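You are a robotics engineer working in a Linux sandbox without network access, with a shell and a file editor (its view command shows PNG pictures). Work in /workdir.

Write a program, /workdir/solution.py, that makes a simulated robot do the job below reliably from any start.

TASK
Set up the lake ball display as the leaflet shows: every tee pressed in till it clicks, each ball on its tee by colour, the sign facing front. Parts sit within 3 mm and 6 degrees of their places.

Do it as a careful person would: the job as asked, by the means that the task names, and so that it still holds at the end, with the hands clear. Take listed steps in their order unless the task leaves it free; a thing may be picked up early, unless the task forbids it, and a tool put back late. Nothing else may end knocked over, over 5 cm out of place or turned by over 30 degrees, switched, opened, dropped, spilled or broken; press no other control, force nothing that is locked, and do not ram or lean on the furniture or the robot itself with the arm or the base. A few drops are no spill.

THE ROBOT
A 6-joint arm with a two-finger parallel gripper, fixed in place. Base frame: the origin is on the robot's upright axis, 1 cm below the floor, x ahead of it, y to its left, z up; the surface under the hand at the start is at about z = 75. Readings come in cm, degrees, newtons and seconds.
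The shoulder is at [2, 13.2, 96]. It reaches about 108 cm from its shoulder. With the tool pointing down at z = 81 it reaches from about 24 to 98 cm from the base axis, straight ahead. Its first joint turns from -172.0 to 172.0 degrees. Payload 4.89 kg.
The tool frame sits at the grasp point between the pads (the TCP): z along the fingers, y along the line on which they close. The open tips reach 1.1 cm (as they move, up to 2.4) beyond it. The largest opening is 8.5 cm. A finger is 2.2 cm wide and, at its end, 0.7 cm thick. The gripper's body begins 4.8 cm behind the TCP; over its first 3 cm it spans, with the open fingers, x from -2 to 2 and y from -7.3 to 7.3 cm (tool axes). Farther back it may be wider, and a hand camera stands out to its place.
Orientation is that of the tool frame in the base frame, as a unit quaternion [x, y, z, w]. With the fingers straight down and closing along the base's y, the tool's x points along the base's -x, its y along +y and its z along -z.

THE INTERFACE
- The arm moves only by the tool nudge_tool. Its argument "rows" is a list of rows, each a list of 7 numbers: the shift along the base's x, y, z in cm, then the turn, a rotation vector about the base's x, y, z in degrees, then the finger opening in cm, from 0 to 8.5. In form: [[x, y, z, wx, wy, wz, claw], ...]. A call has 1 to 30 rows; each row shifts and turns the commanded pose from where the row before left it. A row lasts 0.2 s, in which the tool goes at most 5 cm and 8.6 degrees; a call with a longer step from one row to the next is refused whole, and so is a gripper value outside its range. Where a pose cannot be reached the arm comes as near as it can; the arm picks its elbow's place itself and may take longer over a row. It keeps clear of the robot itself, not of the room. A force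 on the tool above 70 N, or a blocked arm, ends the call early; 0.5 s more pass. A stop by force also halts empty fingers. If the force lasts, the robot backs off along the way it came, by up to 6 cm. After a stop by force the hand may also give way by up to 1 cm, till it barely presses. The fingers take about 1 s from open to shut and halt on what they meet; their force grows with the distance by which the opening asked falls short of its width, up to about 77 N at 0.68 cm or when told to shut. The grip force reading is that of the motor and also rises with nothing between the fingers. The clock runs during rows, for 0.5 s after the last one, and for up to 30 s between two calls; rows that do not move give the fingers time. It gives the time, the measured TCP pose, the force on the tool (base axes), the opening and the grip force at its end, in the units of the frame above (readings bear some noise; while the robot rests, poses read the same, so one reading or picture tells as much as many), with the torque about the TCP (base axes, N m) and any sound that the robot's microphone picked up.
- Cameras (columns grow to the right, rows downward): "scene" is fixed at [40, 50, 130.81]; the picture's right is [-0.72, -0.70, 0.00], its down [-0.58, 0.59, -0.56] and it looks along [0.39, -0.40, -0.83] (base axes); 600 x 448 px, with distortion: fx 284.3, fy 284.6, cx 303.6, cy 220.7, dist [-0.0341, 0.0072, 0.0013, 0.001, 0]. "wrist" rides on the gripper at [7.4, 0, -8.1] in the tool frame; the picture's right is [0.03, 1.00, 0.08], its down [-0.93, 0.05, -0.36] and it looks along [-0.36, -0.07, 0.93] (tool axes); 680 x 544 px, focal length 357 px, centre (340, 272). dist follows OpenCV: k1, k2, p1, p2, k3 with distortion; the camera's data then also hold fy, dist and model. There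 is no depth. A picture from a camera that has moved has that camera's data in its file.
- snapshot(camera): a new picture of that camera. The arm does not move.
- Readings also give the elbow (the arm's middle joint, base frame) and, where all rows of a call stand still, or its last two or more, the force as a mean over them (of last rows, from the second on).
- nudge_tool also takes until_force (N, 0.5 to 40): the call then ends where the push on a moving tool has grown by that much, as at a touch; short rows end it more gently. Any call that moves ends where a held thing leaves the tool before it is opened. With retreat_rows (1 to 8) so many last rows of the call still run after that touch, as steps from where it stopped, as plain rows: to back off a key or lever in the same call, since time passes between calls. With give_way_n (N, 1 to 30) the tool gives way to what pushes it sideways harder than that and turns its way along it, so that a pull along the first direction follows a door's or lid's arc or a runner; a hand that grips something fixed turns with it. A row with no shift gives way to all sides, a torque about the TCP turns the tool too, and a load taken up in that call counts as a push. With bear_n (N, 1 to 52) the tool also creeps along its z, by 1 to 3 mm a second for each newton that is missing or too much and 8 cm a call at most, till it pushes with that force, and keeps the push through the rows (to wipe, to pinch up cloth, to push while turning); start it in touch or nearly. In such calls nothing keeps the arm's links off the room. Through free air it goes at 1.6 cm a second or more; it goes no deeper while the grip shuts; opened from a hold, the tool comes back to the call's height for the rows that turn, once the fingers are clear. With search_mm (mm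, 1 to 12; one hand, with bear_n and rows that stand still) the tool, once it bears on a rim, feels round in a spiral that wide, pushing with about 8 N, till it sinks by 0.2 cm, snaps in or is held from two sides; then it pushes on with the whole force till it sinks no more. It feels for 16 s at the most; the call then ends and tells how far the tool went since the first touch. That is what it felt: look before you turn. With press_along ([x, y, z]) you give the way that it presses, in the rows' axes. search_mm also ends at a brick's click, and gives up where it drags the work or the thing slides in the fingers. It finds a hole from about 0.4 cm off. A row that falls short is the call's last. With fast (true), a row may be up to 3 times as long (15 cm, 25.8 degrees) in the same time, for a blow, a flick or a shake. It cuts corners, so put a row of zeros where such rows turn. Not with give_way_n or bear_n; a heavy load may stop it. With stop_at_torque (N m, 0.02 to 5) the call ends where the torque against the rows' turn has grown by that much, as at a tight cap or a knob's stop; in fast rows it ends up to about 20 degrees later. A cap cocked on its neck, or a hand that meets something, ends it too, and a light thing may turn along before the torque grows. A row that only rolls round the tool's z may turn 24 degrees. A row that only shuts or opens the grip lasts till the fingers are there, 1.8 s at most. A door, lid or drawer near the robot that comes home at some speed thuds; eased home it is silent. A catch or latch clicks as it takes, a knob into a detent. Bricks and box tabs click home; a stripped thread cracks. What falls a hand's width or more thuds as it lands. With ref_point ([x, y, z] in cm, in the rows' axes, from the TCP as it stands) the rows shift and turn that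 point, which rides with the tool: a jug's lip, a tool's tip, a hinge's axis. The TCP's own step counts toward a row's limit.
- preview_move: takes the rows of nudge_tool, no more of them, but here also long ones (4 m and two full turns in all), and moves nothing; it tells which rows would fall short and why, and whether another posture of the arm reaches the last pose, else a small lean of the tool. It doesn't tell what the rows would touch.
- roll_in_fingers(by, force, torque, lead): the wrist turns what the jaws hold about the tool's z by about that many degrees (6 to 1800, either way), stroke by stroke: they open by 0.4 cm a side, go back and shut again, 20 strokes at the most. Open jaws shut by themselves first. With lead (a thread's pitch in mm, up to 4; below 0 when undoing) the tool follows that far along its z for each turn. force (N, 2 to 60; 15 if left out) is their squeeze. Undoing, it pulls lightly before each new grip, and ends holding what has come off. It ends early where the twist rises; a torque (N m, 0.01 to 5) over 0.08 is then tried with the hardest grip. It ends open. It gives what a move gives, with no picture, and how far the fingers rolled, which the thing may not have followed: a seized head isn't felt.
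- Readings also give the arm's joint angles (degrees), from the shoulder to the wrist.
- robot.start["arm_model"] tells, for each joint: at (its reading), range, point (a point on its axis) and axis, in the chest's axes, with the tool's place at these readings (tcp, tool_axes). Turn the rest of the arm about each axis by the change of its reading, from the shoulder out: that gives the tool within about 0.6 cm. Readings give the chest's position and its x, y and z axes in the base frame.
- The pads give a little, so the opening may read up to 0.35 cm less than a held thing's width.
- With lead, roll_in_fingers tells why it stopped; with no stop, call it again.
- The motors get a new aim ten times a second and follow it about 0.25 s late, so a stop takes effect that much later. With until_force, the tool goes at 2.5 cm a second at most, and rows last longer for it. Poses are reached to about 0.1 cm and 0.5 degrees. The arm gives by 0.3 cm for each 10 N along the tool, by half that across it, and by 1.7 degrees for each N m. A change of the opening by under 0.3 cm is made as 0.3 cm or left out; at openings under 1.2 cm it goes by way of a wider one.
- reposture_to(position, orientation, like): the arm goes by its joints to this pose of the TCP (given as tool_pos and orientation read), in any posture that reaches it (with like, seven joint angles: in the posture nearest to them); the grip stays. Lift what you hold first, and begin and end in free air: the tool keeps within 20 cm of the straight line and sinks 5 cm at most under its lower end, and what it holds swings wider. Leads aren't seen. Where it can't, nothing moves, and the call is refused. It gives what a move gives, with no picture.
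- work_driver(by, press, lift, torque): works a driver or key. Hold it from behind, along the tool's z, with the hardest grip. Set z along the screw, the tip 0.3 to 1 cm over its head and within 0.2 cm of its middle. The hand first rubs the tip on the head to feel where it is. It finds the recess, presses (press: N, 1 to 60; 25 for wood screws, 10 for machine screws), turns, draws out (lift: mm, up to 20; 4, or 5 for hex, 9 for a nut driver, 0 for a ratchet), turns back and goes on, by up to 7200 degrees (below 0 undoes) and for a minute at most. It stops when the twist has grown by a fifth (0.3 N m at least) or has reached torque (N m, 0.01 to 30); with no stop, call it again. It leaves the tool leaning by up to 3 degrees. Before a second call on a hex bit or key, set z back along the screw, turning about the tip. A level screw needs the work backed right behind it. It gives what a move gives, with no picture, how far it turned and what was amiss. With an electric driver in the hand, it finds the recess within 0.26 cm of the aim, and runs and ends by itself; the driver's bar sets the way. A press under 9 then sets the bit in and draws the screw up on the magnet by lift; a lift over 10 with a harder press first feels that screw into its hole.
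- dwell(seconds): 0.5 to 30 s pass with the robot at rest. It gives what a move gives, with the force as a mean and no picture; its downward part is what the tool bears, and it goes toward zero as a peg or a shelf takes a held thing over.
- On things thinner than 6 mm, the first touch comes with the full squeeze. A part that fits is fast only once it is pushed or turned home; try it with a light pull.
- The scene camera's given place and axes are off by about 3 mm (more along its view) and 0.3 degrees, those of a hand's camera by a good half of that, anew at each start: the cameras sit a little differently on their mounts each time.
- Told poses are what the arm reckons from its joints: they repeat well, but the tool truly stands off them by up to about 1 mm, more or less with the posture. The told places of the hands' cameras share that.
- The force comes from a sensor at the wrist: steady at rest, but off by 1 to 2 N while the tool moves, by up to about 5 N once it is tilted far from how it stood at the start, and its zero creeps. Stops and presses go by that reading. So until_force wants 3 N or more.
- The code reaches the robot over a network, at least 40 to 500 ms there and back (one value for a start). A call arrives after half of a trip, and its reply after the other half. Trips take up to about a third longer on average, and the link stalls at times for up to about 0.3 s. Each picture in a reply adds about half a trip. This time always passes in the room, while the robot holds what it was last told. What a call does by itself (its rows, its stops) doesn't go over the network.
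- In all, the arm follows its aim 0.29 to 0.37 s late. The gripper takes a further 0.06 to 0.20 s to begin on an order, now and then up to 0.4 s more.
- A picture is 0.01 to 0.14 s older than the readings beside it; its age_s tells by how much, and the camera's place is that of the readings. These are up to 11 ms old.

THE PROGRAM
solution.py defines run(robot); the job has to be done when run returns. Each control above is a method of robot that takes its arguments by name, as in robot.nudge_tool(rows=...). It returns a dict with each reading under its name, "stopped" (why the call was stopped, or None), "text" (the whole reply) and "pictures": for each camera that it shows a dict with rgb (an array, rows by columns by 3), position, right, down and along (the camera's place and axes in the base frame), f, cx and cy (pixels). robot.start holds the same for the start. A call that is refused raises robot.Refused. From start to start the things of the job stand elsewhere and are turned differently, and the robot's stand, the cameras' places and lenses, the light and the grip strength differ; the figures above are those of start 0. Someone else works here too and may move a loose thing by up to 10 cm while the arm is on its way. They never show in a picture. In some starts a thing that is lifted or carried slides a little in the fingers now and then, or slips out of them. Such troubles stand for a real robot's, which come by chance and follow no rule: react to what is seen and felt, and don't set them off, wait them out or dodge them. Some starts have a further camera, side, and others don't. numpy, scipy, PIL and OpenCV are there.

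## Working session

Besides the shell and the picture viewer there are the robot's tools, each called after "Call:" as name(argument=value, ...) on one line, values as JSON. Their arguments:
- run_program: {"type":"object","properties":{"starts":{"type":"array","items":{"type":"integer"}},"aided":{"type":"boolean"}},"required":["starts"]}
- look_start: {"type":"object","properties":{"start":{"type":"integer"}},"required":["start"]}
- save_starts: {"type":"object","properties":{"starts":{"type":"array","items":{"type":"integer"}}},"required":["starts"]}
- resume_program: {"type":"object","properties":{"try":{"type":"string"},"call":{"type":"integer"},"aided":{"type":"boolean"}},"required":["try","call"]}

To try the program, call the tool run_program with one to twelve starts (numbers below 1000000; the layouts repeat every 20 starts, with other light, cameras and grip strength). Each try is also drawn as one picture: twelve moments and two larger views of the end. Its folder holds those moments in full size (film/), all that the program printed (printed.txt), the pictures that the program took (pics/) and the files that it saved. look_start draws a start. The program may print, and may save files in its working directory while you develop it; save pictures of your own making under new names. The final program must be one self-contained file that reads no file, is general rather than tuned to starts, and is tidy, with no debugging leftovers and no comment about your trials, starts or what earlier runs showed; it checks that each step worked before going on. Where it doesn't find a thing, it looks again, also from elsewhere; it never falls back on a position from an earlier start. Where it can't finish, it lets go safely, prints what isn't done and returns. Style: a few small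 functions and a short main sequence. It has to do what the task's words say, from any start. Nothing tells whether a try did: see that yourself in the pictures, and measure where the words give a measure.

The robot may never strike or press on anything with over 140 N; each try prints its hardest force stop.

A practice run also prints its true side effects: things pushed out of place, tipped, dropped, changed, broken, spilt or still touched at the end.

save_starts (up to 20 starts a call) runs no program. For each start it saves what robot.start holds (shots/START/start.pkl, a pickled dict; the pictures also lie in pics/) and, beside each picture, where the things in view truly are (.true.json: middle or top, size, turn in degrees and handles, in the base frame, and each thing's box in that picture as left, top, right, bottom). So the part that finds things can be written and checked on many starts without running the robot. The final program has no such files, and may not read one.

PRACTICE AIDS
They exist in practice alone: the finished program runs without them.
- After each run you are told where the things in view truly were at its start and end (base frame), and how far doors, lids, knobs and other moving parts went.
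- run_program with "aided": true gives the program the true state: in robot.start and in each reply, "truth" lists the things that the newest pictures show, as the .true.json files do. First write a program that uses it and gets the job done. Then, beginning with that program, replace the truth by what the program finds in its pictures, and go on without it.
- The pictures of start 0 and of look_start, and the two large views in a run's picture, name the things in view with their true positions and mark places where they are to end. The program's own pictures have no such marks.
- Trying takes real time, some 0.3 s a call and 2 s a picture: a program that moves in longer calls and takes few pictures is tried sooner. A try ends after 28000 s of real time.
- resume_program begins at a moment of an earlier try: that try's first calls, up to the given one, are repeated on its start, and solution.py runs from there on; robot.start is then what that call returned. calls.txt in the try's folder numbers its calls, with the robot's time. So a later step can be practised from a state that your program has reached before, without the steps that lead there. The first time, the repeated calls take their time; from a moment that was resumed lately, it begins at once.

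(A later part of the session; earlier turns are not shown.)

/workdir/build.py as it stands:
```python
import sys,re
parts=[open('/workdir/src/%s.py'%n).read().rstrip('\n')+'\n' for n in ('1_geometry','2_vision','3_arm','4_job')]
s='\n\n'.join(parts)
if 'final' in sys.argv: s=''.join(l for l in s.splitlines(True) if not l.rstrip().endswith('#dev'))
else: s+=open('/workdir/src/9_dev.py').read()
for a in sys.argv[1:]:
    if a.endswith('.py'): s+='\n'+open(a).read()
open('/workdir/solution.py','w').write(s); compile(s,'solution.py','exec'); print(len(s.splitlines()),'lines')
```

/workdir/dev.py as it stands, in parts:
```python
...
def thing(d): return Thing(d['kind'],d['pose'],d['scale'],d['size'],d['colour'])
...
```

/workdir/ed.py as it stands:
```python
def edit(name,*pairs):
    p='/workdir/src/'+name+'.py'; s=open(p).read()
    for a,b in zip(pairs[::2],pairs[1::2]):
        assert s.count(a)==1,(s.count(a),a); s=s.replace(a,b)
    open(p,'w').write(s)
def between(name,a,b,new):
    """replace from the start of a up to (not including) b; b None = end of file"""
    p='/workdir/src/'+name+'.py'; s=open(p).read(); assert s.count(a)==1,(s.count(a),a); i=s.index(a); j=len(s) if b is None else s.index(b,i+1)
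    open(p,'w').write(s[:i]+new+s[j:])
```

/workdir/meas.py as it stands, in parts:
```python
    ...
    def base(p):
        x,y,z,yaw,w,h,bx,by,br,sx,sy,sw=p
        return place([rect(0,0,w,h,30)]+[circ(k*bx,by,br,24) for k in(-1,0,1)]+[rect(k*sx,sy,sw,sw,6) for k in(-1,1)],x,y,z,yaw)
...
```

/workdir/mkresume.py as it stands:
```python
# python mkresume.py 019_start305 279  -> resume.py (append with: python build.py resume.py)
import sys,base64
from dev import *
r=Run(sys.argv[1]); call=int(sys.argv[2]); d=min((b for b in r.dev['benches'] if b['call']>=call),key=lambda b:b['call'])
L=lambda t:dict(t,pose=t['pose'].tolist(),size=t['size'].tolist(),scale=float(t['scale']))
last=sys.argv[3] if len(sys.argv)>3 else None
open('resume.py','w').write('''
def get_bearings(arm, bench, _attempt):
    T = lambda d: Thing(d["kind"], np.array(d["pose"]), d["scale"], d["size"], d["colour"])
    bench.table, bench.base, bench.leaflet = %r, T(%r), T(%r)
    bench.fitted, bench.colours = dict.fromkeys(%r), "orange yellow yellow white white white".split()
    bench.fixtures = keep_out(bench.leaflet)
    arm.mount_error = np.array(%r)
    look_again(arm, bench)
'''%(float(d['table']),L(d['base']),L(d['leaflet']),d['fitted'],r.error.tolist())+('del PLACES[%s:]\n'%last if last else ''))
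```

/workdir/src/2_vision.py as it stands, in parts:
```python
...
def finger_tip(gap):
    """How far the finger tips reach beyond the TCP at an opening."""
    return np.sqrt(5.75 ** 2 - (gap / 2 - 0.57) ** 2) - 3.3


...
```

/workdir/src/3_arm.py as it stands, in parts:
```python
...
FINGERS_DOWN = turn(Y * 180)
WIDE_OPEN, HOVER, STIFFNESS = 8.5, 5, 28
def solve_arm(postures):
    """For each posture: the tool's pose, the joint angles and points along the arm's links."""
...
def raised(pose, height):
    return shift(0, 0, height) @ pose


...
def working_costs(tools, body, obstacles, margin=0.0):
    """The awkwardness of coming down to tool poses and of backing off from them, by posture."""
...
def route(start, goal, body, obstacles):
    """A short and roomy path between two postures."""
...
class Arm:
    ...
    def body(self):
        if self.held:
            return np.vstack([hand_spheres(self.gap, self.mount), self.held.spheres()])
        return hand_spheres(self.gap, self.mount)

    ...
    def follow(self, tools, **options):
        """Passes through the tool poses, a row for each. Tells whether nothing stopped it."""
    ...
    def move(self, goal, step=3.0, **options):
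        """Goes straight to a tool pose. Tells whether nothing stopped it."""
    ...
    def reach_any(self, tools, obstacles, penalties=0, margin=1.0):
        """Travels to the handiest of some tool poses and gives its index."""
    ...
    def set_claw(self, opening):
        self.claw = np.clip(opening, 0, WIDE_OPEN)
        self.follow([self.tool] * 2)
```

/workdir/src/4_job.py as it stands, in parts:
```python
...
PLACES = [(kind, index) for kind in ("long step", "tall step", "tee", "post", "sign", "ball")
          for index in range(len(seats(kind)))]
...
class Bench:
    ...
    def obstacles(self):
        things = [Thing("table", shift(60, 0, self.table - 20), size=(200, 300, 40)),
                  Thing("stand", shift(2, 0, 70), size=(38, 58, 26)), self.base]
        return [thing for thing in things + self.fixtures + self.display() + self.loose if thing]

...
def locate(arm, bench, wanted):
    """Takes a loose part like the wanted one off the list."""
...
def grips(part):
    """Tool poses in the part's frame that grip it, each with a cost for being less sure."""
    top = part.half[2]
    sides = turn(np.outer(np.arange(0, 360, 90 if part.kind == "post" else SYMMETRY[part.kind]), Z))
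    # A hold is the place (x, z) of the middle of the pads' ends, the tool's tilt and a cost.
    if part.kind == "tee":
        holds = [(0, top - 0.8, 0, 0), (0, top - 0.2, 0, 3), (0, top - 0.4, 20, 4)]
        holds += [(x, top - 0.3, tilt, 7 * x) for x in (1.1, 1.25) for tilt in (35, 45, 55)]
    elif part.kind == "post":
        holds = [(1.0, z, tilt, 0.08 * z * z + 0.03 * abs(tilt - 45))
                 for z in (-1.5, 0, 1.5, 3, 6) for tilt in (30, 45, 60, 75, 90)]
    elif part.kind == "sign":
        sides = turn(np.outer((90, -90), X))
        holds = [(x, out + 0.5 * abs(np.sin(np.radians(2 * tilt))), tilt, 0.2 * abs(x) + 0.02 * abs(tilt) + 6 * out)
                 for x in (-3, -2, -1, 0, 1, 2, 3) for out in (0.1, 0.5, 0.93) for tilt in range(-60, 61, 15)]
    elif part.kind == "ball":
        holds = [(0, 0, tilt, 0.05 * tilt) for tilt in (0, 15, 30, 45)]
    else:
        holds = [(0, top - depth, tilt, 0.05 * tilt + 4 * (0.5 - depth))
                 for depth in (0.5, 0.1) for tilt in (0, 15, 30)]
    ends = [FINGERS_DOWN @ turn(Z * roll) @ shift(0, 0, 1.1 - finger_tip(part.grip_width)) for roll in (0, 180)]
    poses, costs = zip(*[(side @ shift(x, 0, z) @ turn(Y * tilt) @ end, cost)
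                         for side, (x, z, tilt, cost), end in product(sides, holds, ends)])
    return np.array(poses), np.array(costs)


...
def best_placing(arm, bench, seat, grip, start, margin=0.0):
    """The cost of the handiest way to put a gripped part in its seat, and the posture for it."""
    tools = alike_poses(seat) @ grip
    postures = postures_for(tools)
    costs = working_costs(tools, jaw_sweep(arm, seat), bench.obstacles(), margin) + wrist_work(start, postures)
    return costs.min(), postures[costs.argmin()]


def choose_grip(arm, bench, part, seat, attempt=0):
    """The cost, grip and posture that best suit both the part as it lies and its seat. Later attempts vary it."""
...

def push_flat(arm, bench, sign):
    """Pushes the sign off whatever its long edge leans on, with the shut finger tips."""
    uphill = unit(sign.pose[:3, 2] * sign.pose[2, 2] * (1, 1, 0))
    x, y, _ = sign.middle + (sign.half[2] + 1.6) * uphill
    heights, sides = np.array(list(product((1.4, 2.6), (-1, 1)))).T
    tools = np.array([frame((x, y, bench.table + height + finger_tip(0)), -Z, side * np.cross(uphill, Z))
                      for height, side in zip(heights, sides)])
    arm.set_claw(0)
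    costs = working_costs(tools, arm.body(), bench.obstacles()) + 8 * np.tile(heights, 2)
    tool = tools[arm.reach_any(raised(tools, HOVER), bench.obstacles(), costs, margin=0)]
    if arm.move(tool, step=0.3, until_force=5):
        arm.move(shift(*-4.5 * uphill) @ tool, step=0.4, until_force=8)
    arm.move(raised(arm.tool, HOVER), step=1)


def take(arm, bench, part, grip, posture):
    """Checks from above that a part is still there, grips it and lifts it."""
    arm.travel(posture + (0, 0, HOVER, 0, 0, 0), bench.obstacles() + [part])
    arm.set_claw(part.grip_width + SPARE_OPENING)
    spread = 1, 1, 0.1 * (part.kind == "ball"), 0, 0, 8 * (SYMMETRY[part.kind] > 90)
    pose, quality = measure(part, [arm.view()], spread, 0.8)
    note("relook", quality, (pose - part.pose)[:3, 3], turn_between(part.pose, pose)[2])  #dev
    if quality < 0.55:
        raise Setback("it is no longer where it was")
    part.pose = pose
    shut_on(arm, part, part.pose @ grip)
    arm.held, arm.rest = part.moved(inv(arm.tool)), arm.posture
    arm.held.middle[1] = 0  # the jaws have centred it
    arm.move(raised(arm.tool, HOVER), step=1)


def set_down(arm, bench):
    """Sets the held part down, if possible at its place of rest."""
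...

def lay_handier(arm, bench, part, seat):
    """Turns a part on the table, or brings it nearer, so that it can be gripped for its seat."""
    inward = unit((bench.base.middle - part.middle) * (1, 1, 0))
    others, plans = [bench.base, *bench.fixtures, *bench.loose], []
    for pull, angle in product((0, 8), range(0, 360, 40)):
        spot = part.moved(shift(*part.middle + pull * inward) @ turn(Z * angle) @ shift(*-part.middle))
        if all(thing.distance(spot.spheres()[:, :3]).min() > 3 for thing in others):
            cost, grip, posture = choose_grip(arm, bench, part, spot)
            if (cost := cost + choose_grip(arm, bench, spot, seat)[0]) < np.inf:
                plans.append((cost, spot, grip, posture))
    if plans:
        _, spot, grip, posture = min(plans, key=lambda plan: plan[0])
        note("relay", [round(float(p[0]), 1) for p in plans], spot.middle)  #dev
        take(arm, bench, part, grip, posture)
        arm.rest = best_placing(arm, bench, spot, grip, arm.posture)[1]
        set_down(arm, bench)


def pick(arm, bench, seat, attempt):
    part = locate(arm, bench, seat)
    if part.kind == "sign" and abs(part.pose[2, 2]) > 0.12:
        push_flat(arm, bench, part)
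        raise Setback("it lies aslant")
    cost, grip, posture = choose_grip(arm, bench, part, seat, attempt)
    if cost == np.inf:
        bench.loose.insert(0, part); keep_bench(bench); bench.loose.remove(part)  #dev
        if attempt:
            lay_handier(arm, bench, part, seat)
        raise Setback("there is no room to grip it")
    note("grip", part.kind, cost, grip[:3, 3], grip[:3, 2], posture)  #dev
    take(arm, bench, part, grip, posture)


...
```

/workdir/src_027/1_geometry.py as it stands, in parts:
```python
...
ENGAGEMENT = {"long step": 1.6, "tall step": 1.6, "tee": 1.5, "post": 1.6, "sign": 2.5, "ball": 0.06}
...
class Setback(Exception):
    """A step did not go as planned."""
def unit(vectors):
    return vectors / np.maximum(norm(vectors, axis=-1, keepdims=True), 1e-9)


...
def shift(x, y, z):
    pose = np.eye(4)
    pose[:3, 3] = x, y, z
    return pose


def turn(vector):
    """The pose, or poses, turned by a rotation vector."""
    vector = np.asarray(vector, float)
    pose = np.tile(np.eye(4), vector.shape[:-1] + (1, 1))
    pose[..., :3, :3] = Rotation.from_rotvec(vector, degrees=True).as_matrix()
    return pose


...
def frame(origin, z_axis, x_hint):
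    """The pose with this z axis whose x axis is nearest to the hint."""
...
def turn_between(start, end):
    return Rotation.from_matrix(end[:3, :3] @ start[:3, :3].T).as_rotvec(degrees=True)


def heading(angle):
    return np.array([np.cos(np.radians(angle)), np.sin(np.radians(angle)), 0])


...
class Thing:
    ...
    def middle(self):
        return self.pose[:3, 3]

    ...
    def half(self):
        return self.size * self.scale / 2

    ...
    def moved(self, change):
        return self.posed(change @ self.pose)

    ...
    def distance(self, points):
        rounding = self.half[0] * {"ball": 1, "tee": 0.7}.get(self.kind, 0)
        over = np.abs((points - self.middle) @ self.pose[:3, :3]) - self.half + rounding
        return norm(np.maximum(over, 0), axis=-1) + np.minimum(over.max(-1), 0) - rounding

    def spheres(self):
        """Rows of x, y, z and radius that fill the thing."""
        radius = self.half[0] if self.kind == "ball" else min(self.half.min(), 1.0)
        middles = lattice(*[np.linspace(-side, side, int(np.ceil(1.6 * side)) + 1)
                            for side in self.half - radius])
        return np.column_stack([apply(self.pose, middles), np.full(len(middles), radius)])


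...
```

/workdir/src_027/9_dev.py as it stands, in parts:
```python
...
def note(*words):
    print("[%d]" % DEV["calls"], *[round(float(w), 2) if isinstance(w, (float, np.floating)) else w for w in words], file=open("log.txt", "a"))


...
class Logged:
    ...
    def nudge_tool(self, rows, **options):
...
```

```bash
cd /workdir && python - <<'E'
from ed import *
between('4_job','def push_flat(arm, bench, sign):','def take(arm, bench, part, grip, posture):','')
between('4_job','def lay_handier(arm, bench, part, seat):','def pick(arm, bench, seat, attempt):','''def poise_tips(arm, bench, tools, penalties=0):
    """Shuts the fingers and brings them over the handiest of some tool poses, which it gives."""
    arm.set_claw(0)
    costs = working_costs(tools, arm.body(), bench.obstacles()) + np.resize(penalties, 2 * len(tools))
    return tools[arm.reach_any(raised(tools, HOVER), bench.obstacles(), costs, margin=0)]


def push_flat(arm, bench, sign):
    """Pushes the sign off whatever its long edge leans on."""
    uphill = unit(sign.pose[:3, 2] * sign.pose[2, 2] * (1, 1, 0))
    x, y, _ = sign.middle + (sign.half[2] + 1.6) * uphill
    heights, sides = np.array(list(product((1.4, 2.6), (-1, 1)))).T
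    tools = np.array([frame((x, y, bench.table + height + finger_tip(0)), -Z, side * np.cross(uphill, Z))
                      for height, side in zip(heights, sides)])
    tool = poise_tips(arm, bench, tools, 8 * heights)
    if arm.move(tool, step=0.3, until_force=5):
        arm.move(shift(*-4.5 * uphill) @ tool, step=0.4, until_force=8)
    arm.move(raised(arm.tool, HOVER), step=1)


def crowding(bench, part):
    """Grows as a lying part comes near other things."""
    points = part.spheres()[:, :3]
    return sum(np.exp(-thing.distance(points).min() / 2) for thing in bench.obstacles() if thing.kind != "table")


def drag_clear(arm, bench, part):
    """Drags a lying part away from its neighbours, with the finger tips on its top."""
    drag = min((shift(*4 * heading(angle)) for angle in range(0, 360, 15)),
               key=lambda drag: crowding(bench, part.moved(drag)))
    top = part.middle + Z * part.half[np.abs(part.pose[2, :3]).argmax()]
    tool = poise_tips(arm, bench, shift(*top + Z * finger_tip(0)) @ turn(np.outer(range(0, 360, 15), Z)) @ FINGERS_DOWN)
    if not arm.move(raised(tool, -0.6), step=0.2, until_force=4):
        arm.move(drag @ arm.tool, step=0.3, bear_n=5)
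    note("dragged", drag[:3, 3], (arm.tool - tool)[:3, 3], arm.reading["wrist_force"])  #dev
    arm.move(raised(arm.tool, HOVER), step=1)


def lay_handier(arm, bench, part, seat):
    """Turns or shifts a lying part on the table, so that it can be gripped for its seat."""
    inward, plans = unit((bench.base.middle - part.middle) * (1, 1, 0)), []
    for pull, angle in product((0, 8), range(0, 360, 40)):
        spot = part.moved(shift(*part.middle + pull * inward) @ turn(Z * angle) @ shift(*-part.middle))
        if crowding(bench, spot) < 0.25:
            cost, grip, posture = choose_grip(arm, bench, part, spot)
            if (cost := cost + choose_grip(arm, bench, spot, seat)[0]) < np.inf:
                plans.append((cost, spot, grip, posture))
    if plans:
        _, spot, grip, posture = min(plans, key=lambda plan: plan[0])
        note("relay", [round(float(p[0]), 1) for p in plans], spot.middle)  #dev
        take(arm, bench, part, grip, posture)
        arm.rest = best_placing(arm, bench, spot, grip, arm.posture)[1]
        set_down(arm, bench)
    elif crowding(bench, part) > 0.03:
        drag_clear(arm, bench, part)


''')
edit('4_job','''        if attempt:
            lay_handier(arm, bench, part, seat)
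''','''        in_holder = part.kind == "ball" or part.kind == "tee" and part.pose[2, 2] > 0.7
        if attempt and not in_holder:
            lay_handier(arm, bench, part, seat)
''','''        holds = [(0, top - 0.8, 0, 0), (0, top - 0.2, 0, 3), (0, top - 0.4, 20, 4)]
''','''        holds = [(0, top - 0.8, 0, 0), (0, top - 0.2, 0, 3), (0, top - 0.4, 20, 4), (0.8, top - 0.9, 90, 12)]
''')
E
python mkresume.py 030_start707 212 && python build.py resume.py
```

```text
1662 lines
```

Call:
resume_program(try="030_start707", call=210, aided=true)

```text
start 707: the program ran to its end; ended at 995 s after 204 calls; force stops 0; side effects: none; picture: runs/031_start707/film.png
truly, at the start (base frame, cm): display base middle [52.1, 19.0, 76.6], turned 99.0 degrees; long step middle [57.2, -6.1, 75.8], turned -13.0 degrees; tall step middle [31.3, 15.3, 76.9], turned 131.0 degrees; sample ball middle [42.8, 50.0, 77.5], turned -50.0 degrees; sample ball middle [51.8, 49.0, 77.5], turned -25.0 degrees; sample ball middle [51.2, 39.9, 77.5], turned 0.0 degrees; sample ball middle [47.0, 45.0, 77.5], turned 25.0 degrees; sample ball middle [56.0, 43.9, 77.5], turned 50.0 degrees; sample ball middle [47.5, 54.0, 77.5], turned 75.0 degrees; sign post middle [63.9, -16.1, 75.6], turned -53.0 degrees; sign post middle [48.3, -21.6, 75.6], turned -38.0 degrees; price sign middle [35.4, -3.8, 76.4], turned 99.0 degrees; castle tee middle [24.1, 49.5, 77.1], turned -54.0 degrees; castle tee middle [26.5, 46.4, 77.1], turned -53.0 degrees; castle tee middle [28.8, 43.3, 77.1], turned -112.0 degrees; castle tee middle [27.4, 51.9, 77.1], turned -53.0 degrees
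truly, at the end (base frame, cm): display base middle [52.1, 19.0, 76.6], turned 99.0 degrees; long step middle [53.8, 19.2, 78.1], turned 99.0 degrees; tall step middle [48.5, 18.4, 79.1], turned 99.0 degrees; sample ball middle [42.8, 50.0, 77.5], turned -50.0 degrees; sample ball middle [51.8, 49.0, 77.5], turned -25.0 degrees; sample ball middle [51.2, 39.9, 77.5], turned 0.0 degrees; sample ball middle [47.0, 45.0, 77.5], turned 25.0 degrees; sample ball middle [56.0, 43.9, 77.5], turned 50.0 degrees; sample ball middle [47.5, 54.0, 77.5], turned 75.0 degrees; sign post middle [53.3, 4.4, 75.6], turned 6.0 degrees; sign post middle [45.6, 9.9, 82.6], turned -81.0 degrees; price sign middle [35.4, -3.8, 76.4], turned 99.0 degrees; castle tee middle [60.2, 12.8, 77.5], turned -30.0 degrees; castle tee middle [59.0, 20.1, 77.5], turned -90.0 degrees; castle tee middle [54.4, 15.6, 79.5], turned 167.0 degrees; castle tee middle [57.8, 27.4, 77.5], turned -13.0 degrees
Not done: post 2 is not in place; sign 1 is not in place; ball 1 is not in place; ball 2 is not in place; ball 3 is not in place; ball 4 is not in place; ball 5 is not in place; ball 6 is not in place; stopped because there is no room to grip it
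```

```bash
cd /workdir && grep "dragged\|examined" runs/031_start707/log.txt; grep -B3 -A1 bear_n runs/031_start707/moves.txt | head -12 | cut -c1-330
```

```text
[21] examined post 1 [53.38  4.17 75.62] [0.0]
[42] examined post 1 [53.39  4.16 75.62] [0.0]
[46] dragged [ 1.04 -3.86  0.  ] [ 1.02 -3.85 -0.92] [1.2, 0.5, 0.2]
[68] examined post 1 [53.33  4.32 75.62] [0.0]
[72] dragged [ 1.04 -3.86  0.  ] [ 1.13 -3.95 -1.01] [0.4, -0.4, -0.2]
[94] examined post 1 [53.33  4.32 75.62] [0.0]
[98] dragged [ 1.04 -3.86  0.  ] [ 1.11 -3.9  -0.88] [0.5, -0.1, 1.0]
[120] examined post 1 [53.32  4.33 75.62] [0.0]
[124] dragged [ 1.04 -3.86  0.  ] [ 1.14 -3.85 -1.07] [0.6, 0.1, 1.1]
[146] examined post 1 [53.34  4.35 75.62] [0.0]
[150] dragged [ 1.04 -3.86  0.  ] [ 1.07 -3.89 -0.82] [0.6, -0.4, 0.7]
[172] examined post 1 [53.34  4.32 75.62] [0.0]
[176] dragged [ 1.04 -3.86  0.  ] [ 1.12 -3.91 -1.05] [1.0, 0.2, -0.1]
[198] examined post 1 [53.36  4.36 75.62] [0.0]
[202] dragged [ 1.04 -3.86  0.  ] [ 1.08 -3.82 -1.17] [0.7, 0.3, -0.3]
43 t 564.3 n 2 [0. 0. 0.] claw 0.0  -> [50.18, 0.79, 86.67] F [1.7, 0.3, 0.1] M [-0.01, 0.24, 0.04] gap 0.0 37.1
44 t 566.3 n 5 [ 3.21  3.37 -2.89] claw 0.0  -> [53.39, 4.18, 83.76] F [1.3, 0.1, 0.4] M [-0.02, 0.17, 0.0] gap 0.0 37.5
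45 t 572.7 n 28 [ 0.   -0.02 -5.58] claw 0.0 {'until_force': 4} -> [53.35, 4.2, 78.7] F [0.8, 0.2, 1.0] M [-0.03, 0.1, 0.01] gap 0.0 37.9 stopped in row 28: the force on the tool changed by as much as was asked; the commanded pose now lies on the row's line, as far along as the tool got
46 t 576.3 n 14 [ 1.04 -3.86  0.  ] claw 0.0 {'bear_n': 5} -> [54.41, 0.31, 77.86] F [1.2, 0.5, 0.2] M [-0.07, 0.17, -0.01] gap 0.0 37.7
47 t 578.4 n 6 [0. 0. 5.] claw 0.0  -> [54.43, 0.34, 82.9] F [0.7, -0.6, -0.3] M [0.09, 0.11, -0.02] gap 0.0 37.9
--
69 t 634.4 n 2 [0. 0. 0.] claw 0.0  -> [50.13, 0.95, 86.73] F [0.5, -0.3, -0.4] M [0.09, 0.06, 0.03] gap 0.0 41.8
70 t 636.3 n 5 [ 3.2   3.37 -2.95] claw 0.0  -> [53.26, 4.4, 83.75] F [0.6, -0.2, 1.4] M [0.04, 0.07, 0.01] gap 0.0 41.6
71 t 642.6 n 28 [ 0.07 -0.08 -5.57] claw 0.0 {'until_force': 4} -> [53.35, 4.3, 78.69] F [0.6, 0.2, 0.6] M [-0.03, 0.06, 0.02] gap 0.0 42.3 stopped in row 28: the force on the tool changed by as much as was asked; the commanded pose now lies on the row's line, as far along as the tool got
72 t 646.3 n 14 [ 1.04 -3.86  0.  ] claw 0.0 {'bear_n': 5} -> [54.46, 0.37, 77.77] F [0.4, -0.4, -0.2] M [0.05, 0.06, 0.01] gap 0.0 42.5
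73 t 648.4 n 6 [0. 0. 5.] claw 0.0  -> [54.41, 0.37, 82.87] F [0.1, -0.3, 0.0] M [0.04, -0.01, -0.02] gap 0.0 42.2
--
```

```bash
cd /workdir && python - <<'E'
from ed import *
edit('4_job','''        arm.move(drag @ arm.tool, step=0.3, bear_n=5)
''','''        arm.follow([arm.tool] * 10, bear_n=8)
        arm.move(drag @ arm.tool, step=0.3, bear_n=8)
''')
E
python build.py resume.py
```

```text
1663 lines
```

Call:
resume_program(try="030_start707", call=210, aided=true)

```text
start 707: the program ran to its end; ended at 794 s after 139 calls; force stops 0; side effects: none; picture: runs/032_start707/film.png
truly, at the start (base frame, cm): display base middle [52.1, 19.0, 76.6], turned 99.0 degrees; long step middle [57.2, -6.1, 75.8], turned -13.0 degrees; tall step middle [31.3, 15.3, 76.9], turned 131.0 degrees; sample ball middle [42.8, 50.0, 77.5], turned -50.0 degrees; sample ball middle [51.8, 49.0, 77.5], turned -25.0 degrees; sample ball middle [51.2, 39.9, 77.5], turned 0.0 degrees; sample ball middle [47.0, 45.0, 77.5], turned 25.0 degrees; sample ball middle [56.0, 43.9, 77.5], turned 50.0 degrees; sample ball middle [47.5, 54.0, 77.5], turned 75.0 degrees; sign post middle [63.9, -16.1, 75.6], turned -53.0 degrees; sign post middle [48.3, -21.6, 75.6], turned -38.0 degrees; price sign middle [35.4, -3.8, 76.4], turned 99.0 degrees; castle tee middle [24.1, 49.5, 77.1], turned -54.0 degrees; castle tee middle [26.5, 46.4, 77.1], turned -53.0 degrees; castle tee middle [28.8, 43.3, 77.1], turned -112.0 degrees; castle tee middle [27.4, 51.9, 77.1], turned -53.0 degrees
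truly, at the end (base frame, cm): display base middle [52.1, 19.0, 76.6], turned 99.0 degrees; long step middle [53.8, 19.2, 78.1], turned 99.0 degrees; tall step middle [48.5, 18.4, 79.1], turned 99.0 degrees; sample ball middle [42.8, 50.0, 77.5], turned -50.0 degrees; sample ball middle [51.8, 49.0, 77.5], turned -25.0 degrees; sample ball middle [51.2, 39.9, 77.5], turned 0.0 degrees; sample ball middle [47.0, 45.0, 77.5], turned 25.0 degrees; sample ball middle [56.0, 43.9, 77.5], turned 50.0 degrees; sample ball middle [47.5, 54.0, 77.5], turned 75.0 degrees; sign post middle [43.0, 25.5, 82.6], turned -80.0 degrees; sign post middle [45.6, 9.9, 82.6], turned -81.0 degrees; price sign middle [35.4, -3.8, 76.4], turned 99.0 degrees; castle tee middle [60.2, 12.8, 77.5], turned -30.0 degrees; castle tee middle [59.0, 20.1, 77.5], turned -90.0 degrees; castle tee middle [54.4, 15.6, 79.5], turned 167.0 degrees; castle tee middle [57.8, 27.4, 77.5], turned -13.0 degrees
Not done: post 2 is not in place; sign 1 is not in place; ball 1 is not in place; ball 2 is not in place; ball 3 is not in place; ball 4 is not in place; ball 5 is not in place; ball 6 is not in place; stopped because it is not to be seen
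```

```bash
cd /workdir && python rep.py 032; grep "dragged\|examined\|relay" runs/032_start707/log.txt; grep -A1 bear_n runs/032_start707/moves.txt | head -6 | cut -c1-330
```

```text
032_start707 grip 0  [138] cpu 71.71
     [16] SETBACK fit ('post', 1) it is not to be seen
     [33] SETBACK fit ('post', 1) it is not to be seen
     [50] SETBACK fit ('post', 1) it is not to be seen
     [71] examined post 0  []
     [71] SETBACK fit ('post', 1) it is not to be seen
     [87] SETBACK fit ('post', 1) it is not to be seen
     [104] SETBACK fit ('post', 1) it is not to be seen
     [121] SETBACK fit ('post', 1) it is not to be seen
     [138] SETBACK fit ('post', 1) it is not to be seen
[71] examined post 0  []
```

```bash
cd /workdir && for d in 031 032; do head -2 runs/${d}_start707/moves.txt | cut -c1-200; sed -n '208,213p' runs/${d}_start707/calls.txt; ls runs/${d}_start707/pics | head -3; done; awk '$1>=209 && $1<=211' runs/030_start707/moves.txt | cut -c1-250; python - <<'E'
import glob,cv2,numpy as np
ims=[cv2.imread(sorted(glob.glob('/workdir/runs/%s_start707/pics/*wrist.png'%d))[i]) for d in('031','032') for i in (0,1)]
cv2.imwrite('/workdir/v/a.png',cv2.resize(np.hstack(ims),None,fx=.5,fy=.5))
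E
```

```text
1 t 460.3 n 19 [-26.78  35.36  26.55] claw 8.5  -> [29.81, 38.13, 120.0] F [1.0, -0.1, 1.1] M [0.04, 0.1, -0.02] gap 8.53 0.0
3 t 463.6 n 9 [ 19.66 -26.48   0.  ] claw 8.5  -> [49.51, 11.58, 120.0] F [0.3, 1.0, 1.6] M [-0.14, 0.0, 0.02] gap 8.53 0.0
208 449.8 s nudge_tool
209 451.8 s nudge_tool
210 454.9 s nudge_tool
211 455.1 s snapshot
212 460.3 s nudge_tool
213 460.5 s snapshot
249_wrist.json
249_wrist.png
251_wrist.json
1 t 462.2 n 18 [-15.34  12.42  31.55] claw 8.5  -> [29.87, 38.12, 119.91] F [0.8, 0.4, 1.4] M [-0.03, 0.06, -0.01] gap 8.53 0.0
3 t 465.8 n 10 [ 19.6  -26.47   0.09] claw 8.5  -> [49.53, 11.61, 120.02] F [1.1, 0.3, 0.7] M [-0.02, 0.14, 0.0] gap 8.53 0.0
208 449.8 s nudge_tool
209 451.8 s nudge_tool
210 457.3 s nudge_tool
211 457.5 s snapshot
212 462.2 s nudge_tool
213 462.5 s snapshot
250_wrist.json
250_wrist.png
252_wrist.json
209 t 451.8 n 6 [0. 0. 5.] claw 0.68  -> [62.17, -17.36, 82.84] F [1.7, 0.4, -1.2] M [0.0, 0.19, 0.05] gap 1.5 40.1
210 t 454.9 n 22 [-16.96  43.11   5.6 ] claw 0.68  -> [56.64, 2.81, 93.43] F [1.4, 0.7, 0.4] M [-0.06, 0.18, 0.05] gap 0.54 0.0 heard: thud stopped in row 11: the held thing left the tool; the commanded pose is now the measured one
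211 t 460.0 n 20 [-31.62  37.97  26.57] claw 8.5  -> [24.95, 40.8, 119.99] F [0.9, -0.4, 1.0] M [0.06, 0.11, -0.01] gap 8.53 0.1
```

View /workdir/v/a.png

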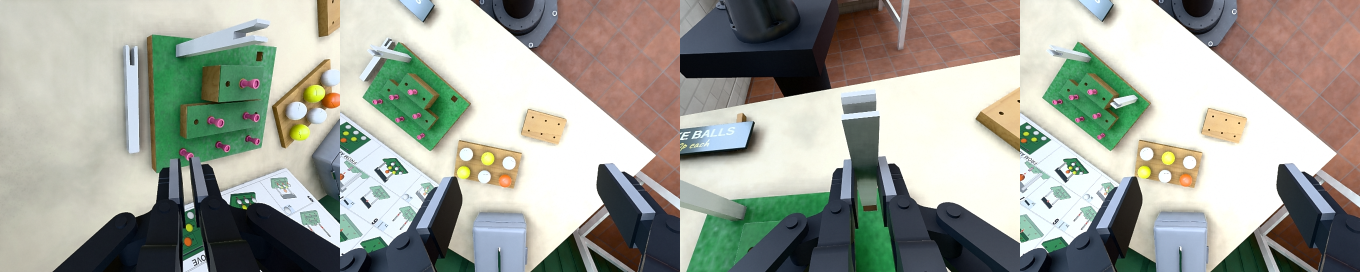

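Call:
resume_program(try="030_start707", call=214, aided=true)

```text
start 707: the program ran to its end; ended at 842 s after 161 calls; force stops 0; side effects: none; picture: runs/033_start707/film.png
truly, at the start (base frame, cm): display base middle [52.1, 19.0, 76.6], turned 99.0 degrees; long step middle [57.2, -6.1, 75.8], turned -13.0 degrees; tall step middle [31.3, 15.3, 76.9], turned 131.0 degrees; sample ball middle [42.8, 50.0, 77.5], turned -50.0 degrees; sample ball middle [51.8, 49.0, 77.5], turned -25.0 degrees; sample ball middle [51.2, 39.9, 77.5], turned 0.0 degrees; sample ball middle [47.0, 45.0, 77.5], turned 25.0 degrees; sample ball middle [56.0, 43.9, 77.5], turned 50.0 degrees; sample ball middle [47.5, 54.0, 77.5], turned 75.0 degrees; sign post middle [63.9, -16.1, 75.6], turned -53.0 degrees; sign post middle [48.3, -21.6, 75.6], turned -38.0 degrees; price sign middle [35.4, -3.8, 76.4], turned 99.0 degrees; castle tee middle [24.1, 49.5, 77.1], turned -54.0 degrees; castle tee middle [26.5, 46.4, 77.1], turned -53.0 degrees; castle tee middle [28.8, 43.3, 77.1], turned -112.0 degrees; castle tee middle [27.4, 51.9, 77.1], turned -53.0 degrees
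truly, at the end (base frame, cm): display base middle [52.1, 19.0, 76.6], turned 99.0 degrees; long step middle [53.8, 19.2, 78.1], turned 99.0 degrees; tall step middle [48.5, 18.4, 79.1], turned 99.0 degrees; sample ball middle [59.0, 20.1, 81.3], turned -40.0 degrees; sample ball middle [57.8, 27.4, 81.3], turned -48.0 degrees; sample ball middle [60.2, 12.8, 81.3], turned 54.0 degrees; sample ball middle [54.4, 15.6, 83.3], turned 64.0 degrees; sample ball middle [53.2, 22.9, 83.3], turned -77.0 degrees; sample ball middle [48.5, 18.4, 85.4], turned -71.0 degrees; sign post middle [43.0, 25.5, 82.6], turned 100.0 degrees; sign post middle [45.6, 9.9, 82.6], turned -81.0 degrees; price sign middle [44.3, 17.7, 90.1], turned 99.0 degrees; castle tee middle [59.0, 20.1, 77.5], turned -90.0 degrees; castle tee middle [54.4, 15.6, 79.5], turned 167.0 degrees; castle tee middle [57.8, 27.4, 77.5], turned -13.0 degrees; castle tee middle [48.5, 18.4, 81.5], turned -81.0 degrees
The display is set up.
```

```bash
cd /workdir && python rep.py 033; grep "dragged\|examined\|relay" runs/033_start707/log.txt; grep -A1 bear_n runs/033_start707/moves.txt | head -6 | cut -c1-330
```

```text
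033_start707 grip 31 po1 si1cc ba1 ba1 ba1 ba1 ba1 ba1 [161] cpu 19.81
[20] examined post 1 [49.6  30.28 77.75] [0.0]
[39] examined sign 1 [35.41 -3.83 76.39] [0.0]
```

```bash
cd /workdir && cat > inject2.py <<'E'
_pick, COUNT = pick, {}
PLACES[:] = [p for p in PLACES if p[0] != "ball"]
def pick(arm, bench, seat, attempt):
    if seat.kind == "post" and "drag" not in COUNT:
        COUNT["drag"] = 1
        drag_clear(arm, bench, locate(arm, bench, seat))
        raise Setback("dragged on purpose")
    _pick(arm, bench, seat, attempt)
    COUNT[seat.kind] = n = COUNT.get(seat.kind, 0) + 1
    rng = np.random.default_rng(int(bench.base.middle[0] * 1000) + n)
    if seat.kind == "post" and n in (1, 3):
        posture = best_placing(arm, bench, seat, inv(arm.held.pose), arm.posture, -0.2)[1]
        path = solve_arm(route(arm.posture, posture + (0, 0, ENGAGEMENT[seat.kind] + 2, 0, 0, 0), arm.body(), bench.obstacles()))[0]
        k = min(rng.integers(2, 9), len(path) - 6)
        rows = [[*np.append((b - a)[:3, 3], turn_between(a, b)).round(2).tolist(), float(arm.claw + 3.5 * (i >= k))] for i, (a, b) in enumerate(zip(path, path[1:k + 5]))]
        arm.reading = arm.robot.nudge_tool(rows=rows)
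        arm.held, arm.claw = None, 8
        raise Setback("dropped on purpose %d of %d" % (k, len(path)))
E
python build.py inject2.py
```

```text
1673 lines
```

Call:
run_program(starts=[0,2,3,4,6,8,9,10], aided=true)

```text
start 0: the program ran to its end; ended at 668 s after 323 calls; force stops 0; side effects: none; picture: runs/034_start0/film.png
truly, at the start (base frame, cm): display base middle [69.7, 15.9, 76.8], turned -115.0 degrees; long step middle [76.9, -13.7, 76.0], turned -141.0 degrees; tall step middle [64.7, -4.4, 77.1], turned 168.0 degrees; sample ball middle [70.6, 51.1, 77.7], turned -64.0 degrees; sample ball middle [79.4, 48.1, 77.7], turned -39.0 degrees; sample ball middle [76.4, 39.3, 77.7], turned -14.0 degrees; sample ball middle [73.5, 45.2, 77.7], turned 11.0 degrees; sample ball middle [82.3, 42.2, 77.7], turned 36.0 degrees; sample ball middle [76.5, 54.0, 77.7], turned 61.0 degrees; sign post middle [55.6, -20.7, 75.7], turned -126.0 degrees; sign post middle [74.8, -32.6, 75.7], turned -63.0 degrees; price sign middle [47.9, -3.4, 76.5], turned 59.0 degrees; castle tee middle [56.2, 51.5, 77.3], turned -63.0 degrees; castle tee middle [55.9, 47.6, 77.3], turned -95.0 degrees; castle tee middle [55.6, 43.6, 77.3], turned 147.0 degrees; castle tee middle [60.4, 51.2, 77.3], turned 4.0 degrees
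truly, at the end (base frame, cm): display base middle [69.7, 15.9, 76.8], turned -115.0 degrees; long step middle [68.2, 16.7, 78.3], turned -115.0 degrees; tall step middle [73.1, 14.3, 79.4], turned -115.0 degrees; sample ball middle [70.6, 51.1, 77.7], turned -64.0 degrees; sample ball middle [79.4, 48.1, 77.7], turned -39.0 degrees; sample ball middle [76.4, 39.3, 77.7], turned -14.0 degrees; sample ball middle [73.5, 45.2, 77.7], turned 11.0 degrees; sample ball middle [82.3, 42.2, 77.7], turned 36.0 degrees; sample ball middle [76.5, 54.0, 77.7], turned 61.0 degrees; sign post middle [80.5, 19.7, 83.0], turned 64.0 degrees; sign post middle [73.6, 5.1, 83.0], turned 64.0 degrees; price sign middle [77.1, 12.5, 90.7], turned -115.0 degrees; castle tee middle [60.0, 12.1, 77.7], turned -91.0 degrees; castle tee middle [63.3, 19.0, 77.7], turned -30.0 degrees; castle tee middle [73.1, 14.3, 81.9], turned 121.0 degrees; castle tee middle [66.6, 13.2, 79.8], turned -20.0 degrees
The display is set up.

start 2: the program ran to its end; ended at 959 s after 409 calls; force stops 0; side effects: none; picture: runs/034_start2/film.png
truly, at the start (base frame, cm): display base middle [51.9, 20.5, 76.9], turned -89.0 degrees; long step middle [32.3, 13.7, 76.1], turned -84.0 degrees; tall step middle [52.9, 0.3, 77.2], turned 177.0 degrees; sample ball middle [43.6, 56.3, 77.9], turned -80.0 degrees; sample ball middle [51.3, 51.0, 77.9], turned -55.0 degrees; sample ball middle [46.0, 43.3, 77.9], turned -30.0 degrees; sample ball middle [44.8, 49.8, 77.9], turned -5.0 degrees; sample ball middle [52.5, 44.5, 77.9], turned 20.0 degrees; sample ball middle [50.1, 57.5, 77.9], turned 45.0 degrees; sign post middle [62.7, -12.0, 75.8], turned -72.0 degrees; sign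 post middle [56.7, -6.8, 75.8], turned -63.0 degrees; price sign middle [39.8, -9.7, 76.5], turned 66.0 degrees; castle tee middle [31.3, 51.7, 77.4], turned -121.0 degrees; castle tee middle [31.2, 47.5, 77.4], turned -86.0 degrees; castle tee middle [31.2, 43.3, 77.4], turned -62.0 degrees; castle tee middle [35.7, 51.6, 77.4], turned -54.0 degrees
truly, at the end (base frame, cm): display base middle [52.0, 20.4, 76.9], turned -89.0 degrees; long step middle [50.2, 20.3, 78.5], turned -89.0 degrees; tall step middle [55.9, 20.5, 79.6], turned -89.0 degrees; sample ball middle [43.6, 56.3, 77.9], turned -80.0 degrees; sample ball middle [51.3, 51.0, 77.9], turned -55.0 degrees; sample ball middle [46.0, 43.3, 77.9], turned -30.0 degrees; sample ball middle [44.8, 49.8, 77.9], turned -5.0 degrees; sample ball middle [52.5, 44.5, 77.9], turned 20.0 degrees; sample ball middle [50.1, 57.5, 77.9], turned 45.0 degrees; sign post middle [60.4, 29.1, 83.4], turned 91.0 degrees; sign post middle [54.0, 1.2, 77.1], turned 91.0 degrees; price sign middle [39.8, -9.7, 76.5], turned 66.0 degrees; castle tee middle [44.5, 20.2, 77.8], turned -119.0 degrees; castle tee middle [50.1, 24.3, 80.0], turned -161.0 degrees; castle tee middle [50.3, 16.4, 80.0], turned -91.0 degrees; castle tee middle [44.6, 12.2, 77.8], turned -142.0 degrees
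Not done: post 2 is not in place; sign 1 is not in place; stopped because it is not to be seen

start 3: the program ran to its end; ended at 766 s after 328 calls; force stops 0; side effects: none; picture: runs/034_start3/film.png
truly, at the start (base frame, cm): display base middle [64.5, 18.9, 76.7], turned -11.0 degrees; long step middle [82.7, -0.6, 75.9], turned 55.0 degrees; tall step middle [68.7, -5.9, 76.9], turned -65.0 degrees; sample ball middle [58.3, 52.1, 77.6], turned -50.0 degrees; sample ball middle [67.1, 50.3, 77.6], turned -30.0 degrees; sample ball middle [65.6, 41.5, 77.6], turned -11.0 degrees; sample ball middle [62.0, 46.8, 77.6], turned 20.0 degrees; sample ball middle [70.7, 45.1, 77.6], turned 46.0 degrees; sample ball middle [63.4, 55.6, 77.6], turned 69.0 degrees; sign post middle [78.7, -16.4, 75.6], turned -70.0 degrees; sign post middle [81.9, -24.6, 75.6], turned -84.0 degrees; price sign middle [54.8, -10.2, 76.2], turned 49.0 degrees; castle tee middle [40.9, 44.9, 77.2], turned 116.0 degrees; castle tee middle [43.1, 41.5, 77.2], turned -39.0 degrees; castle tee middle [45.3, 38.1, 77.2], turned 32.0 degrees; castle tee middle [44.4, 47.2, 77.2], turned 110.0 degrees
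truly, at the end (base frame, cm): display base middle [64.5, 18.9, 76.7], turned -11.0 degrees; long step middle [64.2, 17.2, 78.2], turned 169.0 degrees; tall step middle [65.3, 22.7, 79.2], turned -11.0 degrees; sample ball middle [58.3, 52.1, 77.6], turned -50.0 degrees; sample ball middle [67.1, 50.3, 77.6], turned -30.0 degrees; sample ball middle [65.6, 41.5, 77.6], turned -11.0 degrees; sample ball middle [62.0, 46.8, 77.6], turned 20.0 degrees; sample ball middle [70.7, 45.1, 77.6], turned 46.0 degrees; sample ball middle [63.4, 55.6, 77.6], turned 69.0 degrees; sign post middle [58.1, 28.6, 83.0], turned 169.0 degrees; sign post middle [74.3, 25.4, 83.0], turned 169.0 degrees; price sign middle [66.3, 27.0, 90.8], turned -11.0 degrees; castle tee middle [55.5, 13.3, 77.6], turned 15.0 degrees; castle tee middle [60.4, 17.9, 79.7], turned -65.0 degrees; castle tee middle [65.3, 22.7, 81.8], turned 6.0 degrees; castle tee middle [63.1, 11.8, 77.6], turned 68.0 degrees
The display is set up.

start 4: the program ran to its end; ended at 926 s after 428 calls; force stops 0; side effects: none; picture: runs/034_start4/film.png
truly, at the start (base frame, cm): display base middle [54.6, 24.7, 76.1], turned 21.0 degrees; long step middle [83.8, -1.2, 75.3], turned -178.0 degrees; tall step middle [75.5, 20.1, 76.4], turned 96.0 degrees; sample ball middle [64.5, 60.2, 76.9], turned -73.0 degrees; sample ball middle [72.4, 55.5, 76.9], turned -50.0 degrees; sample ball middle [67.9, 47.5, 76.9], turned -26.0 degrees; sample ball middle [66.2, 53.8, 76.9], turned 0.0 degrees; sample ball middle [74.1, 49.2, 76.9], turned 23.0 degrees; sample ball middle [70.8, 61.8, 76.9], turned 52.0 degrees; sign post middle [71.3, -13.5, 75.1], turned -80.0 degrees; sign post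 middle [75.3, -19.4, 75.1], turned -89.0 degrees; price sign middle [49.8, -10.5, 75.7], turned 76.0 degrees; castle tee middle [40.1, 50.9, 76.6], turned 48.0 degrees; castle tee middle [38.6, 45.8, 76.6], turned 44.0 degrees; castle tee middle [41.2, 43.2, 76.6], turned -82.0 degrees; castle tee middle [44.1, 51.5, 76.6], turned -44.0 degrees
truly, at the end (base frame, cm): display base middle [54.5, 24.7, 76.1], turned 21.0 degrees; long step middle [55.1, 23.2, 77.6], turned -159.0 degrees; tall step middle [53.1, 28.1, 78.6], turned -159.0 degrees; sample ball middle [64.5, 60.2, 76.9], turned -73.0 degrees; sample ball middle [72.4, 55.5, 76.9], turned -50.0 degrees; sample ball middle [67.9, 47.5, 76.9], turned -26.0 degrees; sample ball middle [66.2, 53.8, 76.9], turned 0.0 degrees; sample ball middle [74.1, 49.2, 76.9], turned 23.0 degrees; sample ball middle [70.8, 61.8, 76.9], turned 52.0 degrees; sign post middle [59.0, 34.9, 82.1], turned 21.0 degrees; sign post middle [44.3, 29.3, 82.1], turned -159.0 degrees; price sign middle [51.6, 32.1, 89.6], turned 21.0 degrees; castle tee middle [50.1, 15.6, 77.0], turned 8.0 degrees; castle tee middle [63.9, 20.9, 77.0], turned 5.0 degrees; castle tee middle [57.0, 18.2, 77.0], turned -122.0 degrees; castle tee middle [53.1, 28.1, 81.0], turned -69.0 degrees
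The display is set up.

start 6: the program ran to its end; ended at 776 s after 329 calls; force stops 0; side effects: none; picture: runs/034_start6/film.png
truly, at the start (base frame, cm): display base middle [54.1, 22.8, 76.3], turned -81.0 degrees; long step middle [63.0, -1.6, 75.4], turned -83.0 degrees; tall step middle [70.6, 8.0, 76.5], turned -99.0 degrees; sample ball middle [60.8, 56.3, 77.2], turned -88.0 degrees; sample ball middle [67.6, 49.9, 77.2], turned -63.0 degrees; sample ball middle [61.2, 43.1, 77.2], turned -38.0 degrees; sample ball middle [61.0, 49.7, 77.2], turned -13.0 degrees; sample ball middle [67.8, 43.3, 77.2], turned 12.0 degrees; sample ball middle [67.4, 56.5, 77.2], turned 37.0 degrees; sign post middle [63.3, -17.0, 75.1], turned -91.0 degrees; sign post middle [74.8, -25.0, 75.1], turned -56.0 degrees; price sign middle [48.5, -4.8, 75.8], turned 56.0 degrees; castle tee middle [46.7, 54.0, 76.8], turned 115.0 degrees; castle tee middle [45.8, 49.9, 76.8], turned 47.0 degrees; castle tee middle [44.8, 45.8, 76.8], turned -103.0 degrees; castle tee middle [51.0, 53.0, 76.8], turned 84.0 degrees
truly, at the end (base frame, cm): display base middle [54.1, 22.8, 76.3], turned -81.0 degrees; long step middle [52.3, 22.5, 77.8], turned -81.0 degrees; tall step middle [58.1, 23.4, 78.9], turned -81.0 degrees; sample ball middle [60.8, 56.3, 77.2], turned -88.0 degrees; sample ball middle [67.6, 49.9, 77.2], turned -63.0 degrees; sample ball middle [61.2, 43.1, 77.2], turned -38.0 degrees; sample ball middle [61.0, 49.7, 77.2], turned -13.0 degrees; sample ball middle [67.8, 43.3, 77.2], turned 12.0 degrees; sample ball middle [67.4, 56.5, 77.2], turned 37.0 degrees; sign post middle [61.2, 32.5, 82.8], turned 99.0 degrees; sign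 post middle [63.9, 15.7, 82.8], turned -81.0 degrees; price sign middle [62.6, 24.2, 90.8], turned -81.0 degrees; castle tee middle [48.0, 13.7, 77.2], turned 79.0 degrees; castle tee middle [58.1, 23.4, 81.6], turned 11.0 degrees; castle tee middle [51.7, 26.5, 79.4], turned -124.0 degrees; castle tee middle [45.5, 29.5, 77.2], turned 61.0 degrees
The display is set up.

start 8: the program ran to its end; ended at 1083 s after 558 calls; force stops 0; side effects: none; picture: runs/034_start8/film.png
truly, at the start (base frame, cm): display base middle [45.3, 12.3, 76.2], turned -170.0 degrees; long step middle [69.3, -14.2, 75.4], turned -170.0 degrees; tall step middle [53.3, -7.7, 76.4], turned 29.0 degrees; sample ball middle [55.0, 52.5, 77.1], turned -101.0 degrees; sample ball middle [60.2, 44.8, 77.1], turned -76.0 degrees; sample ball middle [52.4, 39.6, 77.1], turned -52.0 degrees; sample ball middle [53.7, 46.1, 77.1], turned -26.0 degrees; sample ball middle [58.9, 38.3, 77.1], turned -1.0 degrees; sample ball middle [61.5, 51.2, 77.1], turned 24.0 degrees; sign post middle [51.1, -14.8, 75.1], turned -71.0 degrees; sign post middle [53.1, -24.6, 75.1], turned -106.0 degrees; price sign middle [36.1, -14.8, 75.8], turned 98.0 degrees; leaflet middle [79.2, 17.9, 87.7], turned -84.0 degrees
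truly, at the end (base frame, cm): display base middle [45.3, 12.3, 76.2], turned -170.0 degrees; long step middle [45.0, 14.0, 77.7], turned -170.0 degrees; tall step middle [46.0, 8.6, 78.7], turned 10.0 degrees; sample ball middle [55.0, 52.5, 77.1], turned -101.0 degrees; sample ball middle [60.2, 44.8, 77.1], turned -76.0 degrees; sample ball middle [52.4, 39.6, 77.1], turned -52.0 degrees; sample ball middle [53.7, 46.1, 77.1], turned -26.0 degrees; sample ball middle [58.9, 38.3, 77.1], turned -1.0 degrees; sample ball middle [61.5, 51.2, 77.1], turned 24.0 degrees; sign post middle [54.5, 5.7, 82.3], turned 10.0 degrees; sign post middle [38.8, 3.0, 82.3], turned 10.0 degrees; price sign middle [46.6, 4.4, 89.8], turned -170.0 degrees; castle tee middle [41.3, 13.3, 79.1], turned -120.0 degrees; castle tee middle [48.7, 14.6, 79.1], turned 53.0 degrees; castle tee middle [36.7, 17.9, 77.1], turned -104.0 degrees; castle tee middle [46.0, 8.6, 81.2], turned 47.0 degrees
The display is set up.

start 9: the program ran to its end; ended at 692 s after 325 calls; force stops 0; side effects: none; picture: runs/034_start9/film.png
truly, at the start (base frame, cm): display base middle [72.6, 19.1, 75.7], turned -17.0 degrees; long step middle [69.1, -9.3, 74.9], turned -102.0 degrees; tall step middle [82.1, -13.0, 76.0], turned 24.0 degrees; sample ball middle [77.7, 50.6, 76.7], turned -98.0 degrees; sample ball middle [83.0, 43.2, 76.7], turned -73.0 degrees; sample ball middle [75.9, 37.7, 76.7], turned -50.0 degrees; sample ball middle [76.8, 44.1, 76.7], turned -23.0 degrees; sample ball middle [82.0, 36.7, 76.7], turned 2.0 degrees; sample ball middle [83.9, 49.7, 76.7], turned 26.0 degrees; sign post middle [57.5, -18.0, 74.6], turned -112.0 degrees; sign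 post middle [58.2, -25.9, 74.6], turned -104.0 degrees; price sign middle [51.3, 0.1, 75.3], turned 66.0 degrees; castle tee middle [64.1, 51.1, 76.2], turned 124.0 degrees; castle tee middle [62.6, 44.7, 76.2], turned -72.0 degrees; castle tee middle [60.6, 41.1, 76.2], turned -167.0 degrees; castle tee middle [68.3, 46.3, 76.2], turned -118.0 degrees
truly, at the end (base frame, cm): display base middle [72.5, 19.1, 75.7], turned -17.0 degrees; long step middle [72.0, 17.5, 77.2], turned -18.0 degrees; tall step middle [73.7, 22.9, 78.3], turned -18.0 degrees; sample ball middle [77.7, 50.6, 76.7], turned -98.0 degrees; sample ball middle [83.0, 43.2, 76.7], turned -73.0 degrees; sample ball middle [75.9, 37.7, 76.7], turned -50.0 degrees; sample ball middle [76.8, 44.1, 76.7], turned -23.0 degrees; sample ball middle [82.0, 36.7, 76.7], turned 2.0 degrees; sample ball middle [83.9, 49.7, 76.7], turned 26.0 degrees; sign post middle [67.1, 29.6, 82.1], turned 163.0 degrees; sign post middle [83.0, 24.7, 82.1], turned -18.0 degrees; price sign middle [75.0, 27.1, 89.9], turned -17.0 degrees; castle tee middle [68.3, 18.7, 78.7], turned 91.0 degrees; castle tee middle [73.7, 22.9, 80.9], turned -90.0 degrees; castle tee middle [62.9, 14.5, 76.6], turned 147.0 degrees; castle tee middle [75.7, 16.3, 78.7], turned -133.0 degrees
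The display is set up.

start 10: the program ran to its end; ended at 764 s after 358 calls; force stops 0; side effects: none; picture: runs/034_start10/film.png
truly, at the start (base frame, cm): display base middle [52.6, 14.9, 76.9], turned -109.0 degrees; long step middle [53.7, -11.3, 76.0], turned -84.0 degrees; tall step middle [28.7, 13.0, 77.1], turned 106.0 degrees; sample ball middle [45.5, 49.7, 77.7], turned -90.0 degrees; sample ball middle [52.1, 43.3, 77.7], turned -65.0 degrees; sample ball middle [45.6, 36.8, 77.7], turned -39.0 degrees; sample ball middle [45.6, 43.3, 77.7], turned -15.0 degrees; sample ball middle [52.1, 36.9, 77.7], turned 11.0 degrees; sample ball middle [52.0, 49.8, 77.7], turned 35.0 degrees; sign post middle [62.0, -22.6, 75.8], turned -87.0 degrees; sign post middle [62.5, -28.1, 75.8], turned -84.0 degrees; price sign middle [35.7, -13.2, 76.4], turned -82.0 degrees; castle tee middle [28.0, 45.5, 77.3], turned 18.0 degrees; castle tee middle [26.5, 41.8, 77.3], turned -165.0 degrees; castle tee middle [25.1, 38.0, 77.3], turned 148.0 degrees; castle tee middle [34.3, 40.0, 75.6], turned -150.0 degrees
truly, at the end (base frame, cm): display base middle [52.6, 14.9, 76.9], turned -109.0 degrees; long step middle [51.0, 15.5, 78.3], turned -109.0 degrees; tall step middle [56.2, 13.7, 79.4], turned 71.0 degrees; sample ball middle [45.5, 49.7, 77.7], turned -90.0 degrees; sample ball middle [52.1, 43.3, 77.7], turned -65.0 degrees; sample ball middle [45.6, 36.8, 77.7], turned -39.0 degrees; sample ball middle [45.6, 43.3, 77.7], turned -15.0 degrees; sample ball middle [52.1, 36.9, 77.7], turned 11.0 degrees; sample ball middle [52.0, 49.8, 77.7], turned 35.0 degrees; sign post middle [63.0, 20.0, 83.0], turned 71.0 degrees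; sign post middle [57.8, 4.6, 83.0], turned 72.0 degrees; price sign middle [60.4, 12.3, 90.7], turned -109.0 degrees; castle tee middle [48.3, 24.5, 77.7], turned -46.0 degrees; castle tee middle [45.8, 17.2, 77.7], turned -121.0 degrees; castle tee middle [49.8, 11.9, 79.8], turned 69.0 degrees; castle tee middle [43.4, 10.0, 77.7], turned 167.0 degrees
The display is set up.
```

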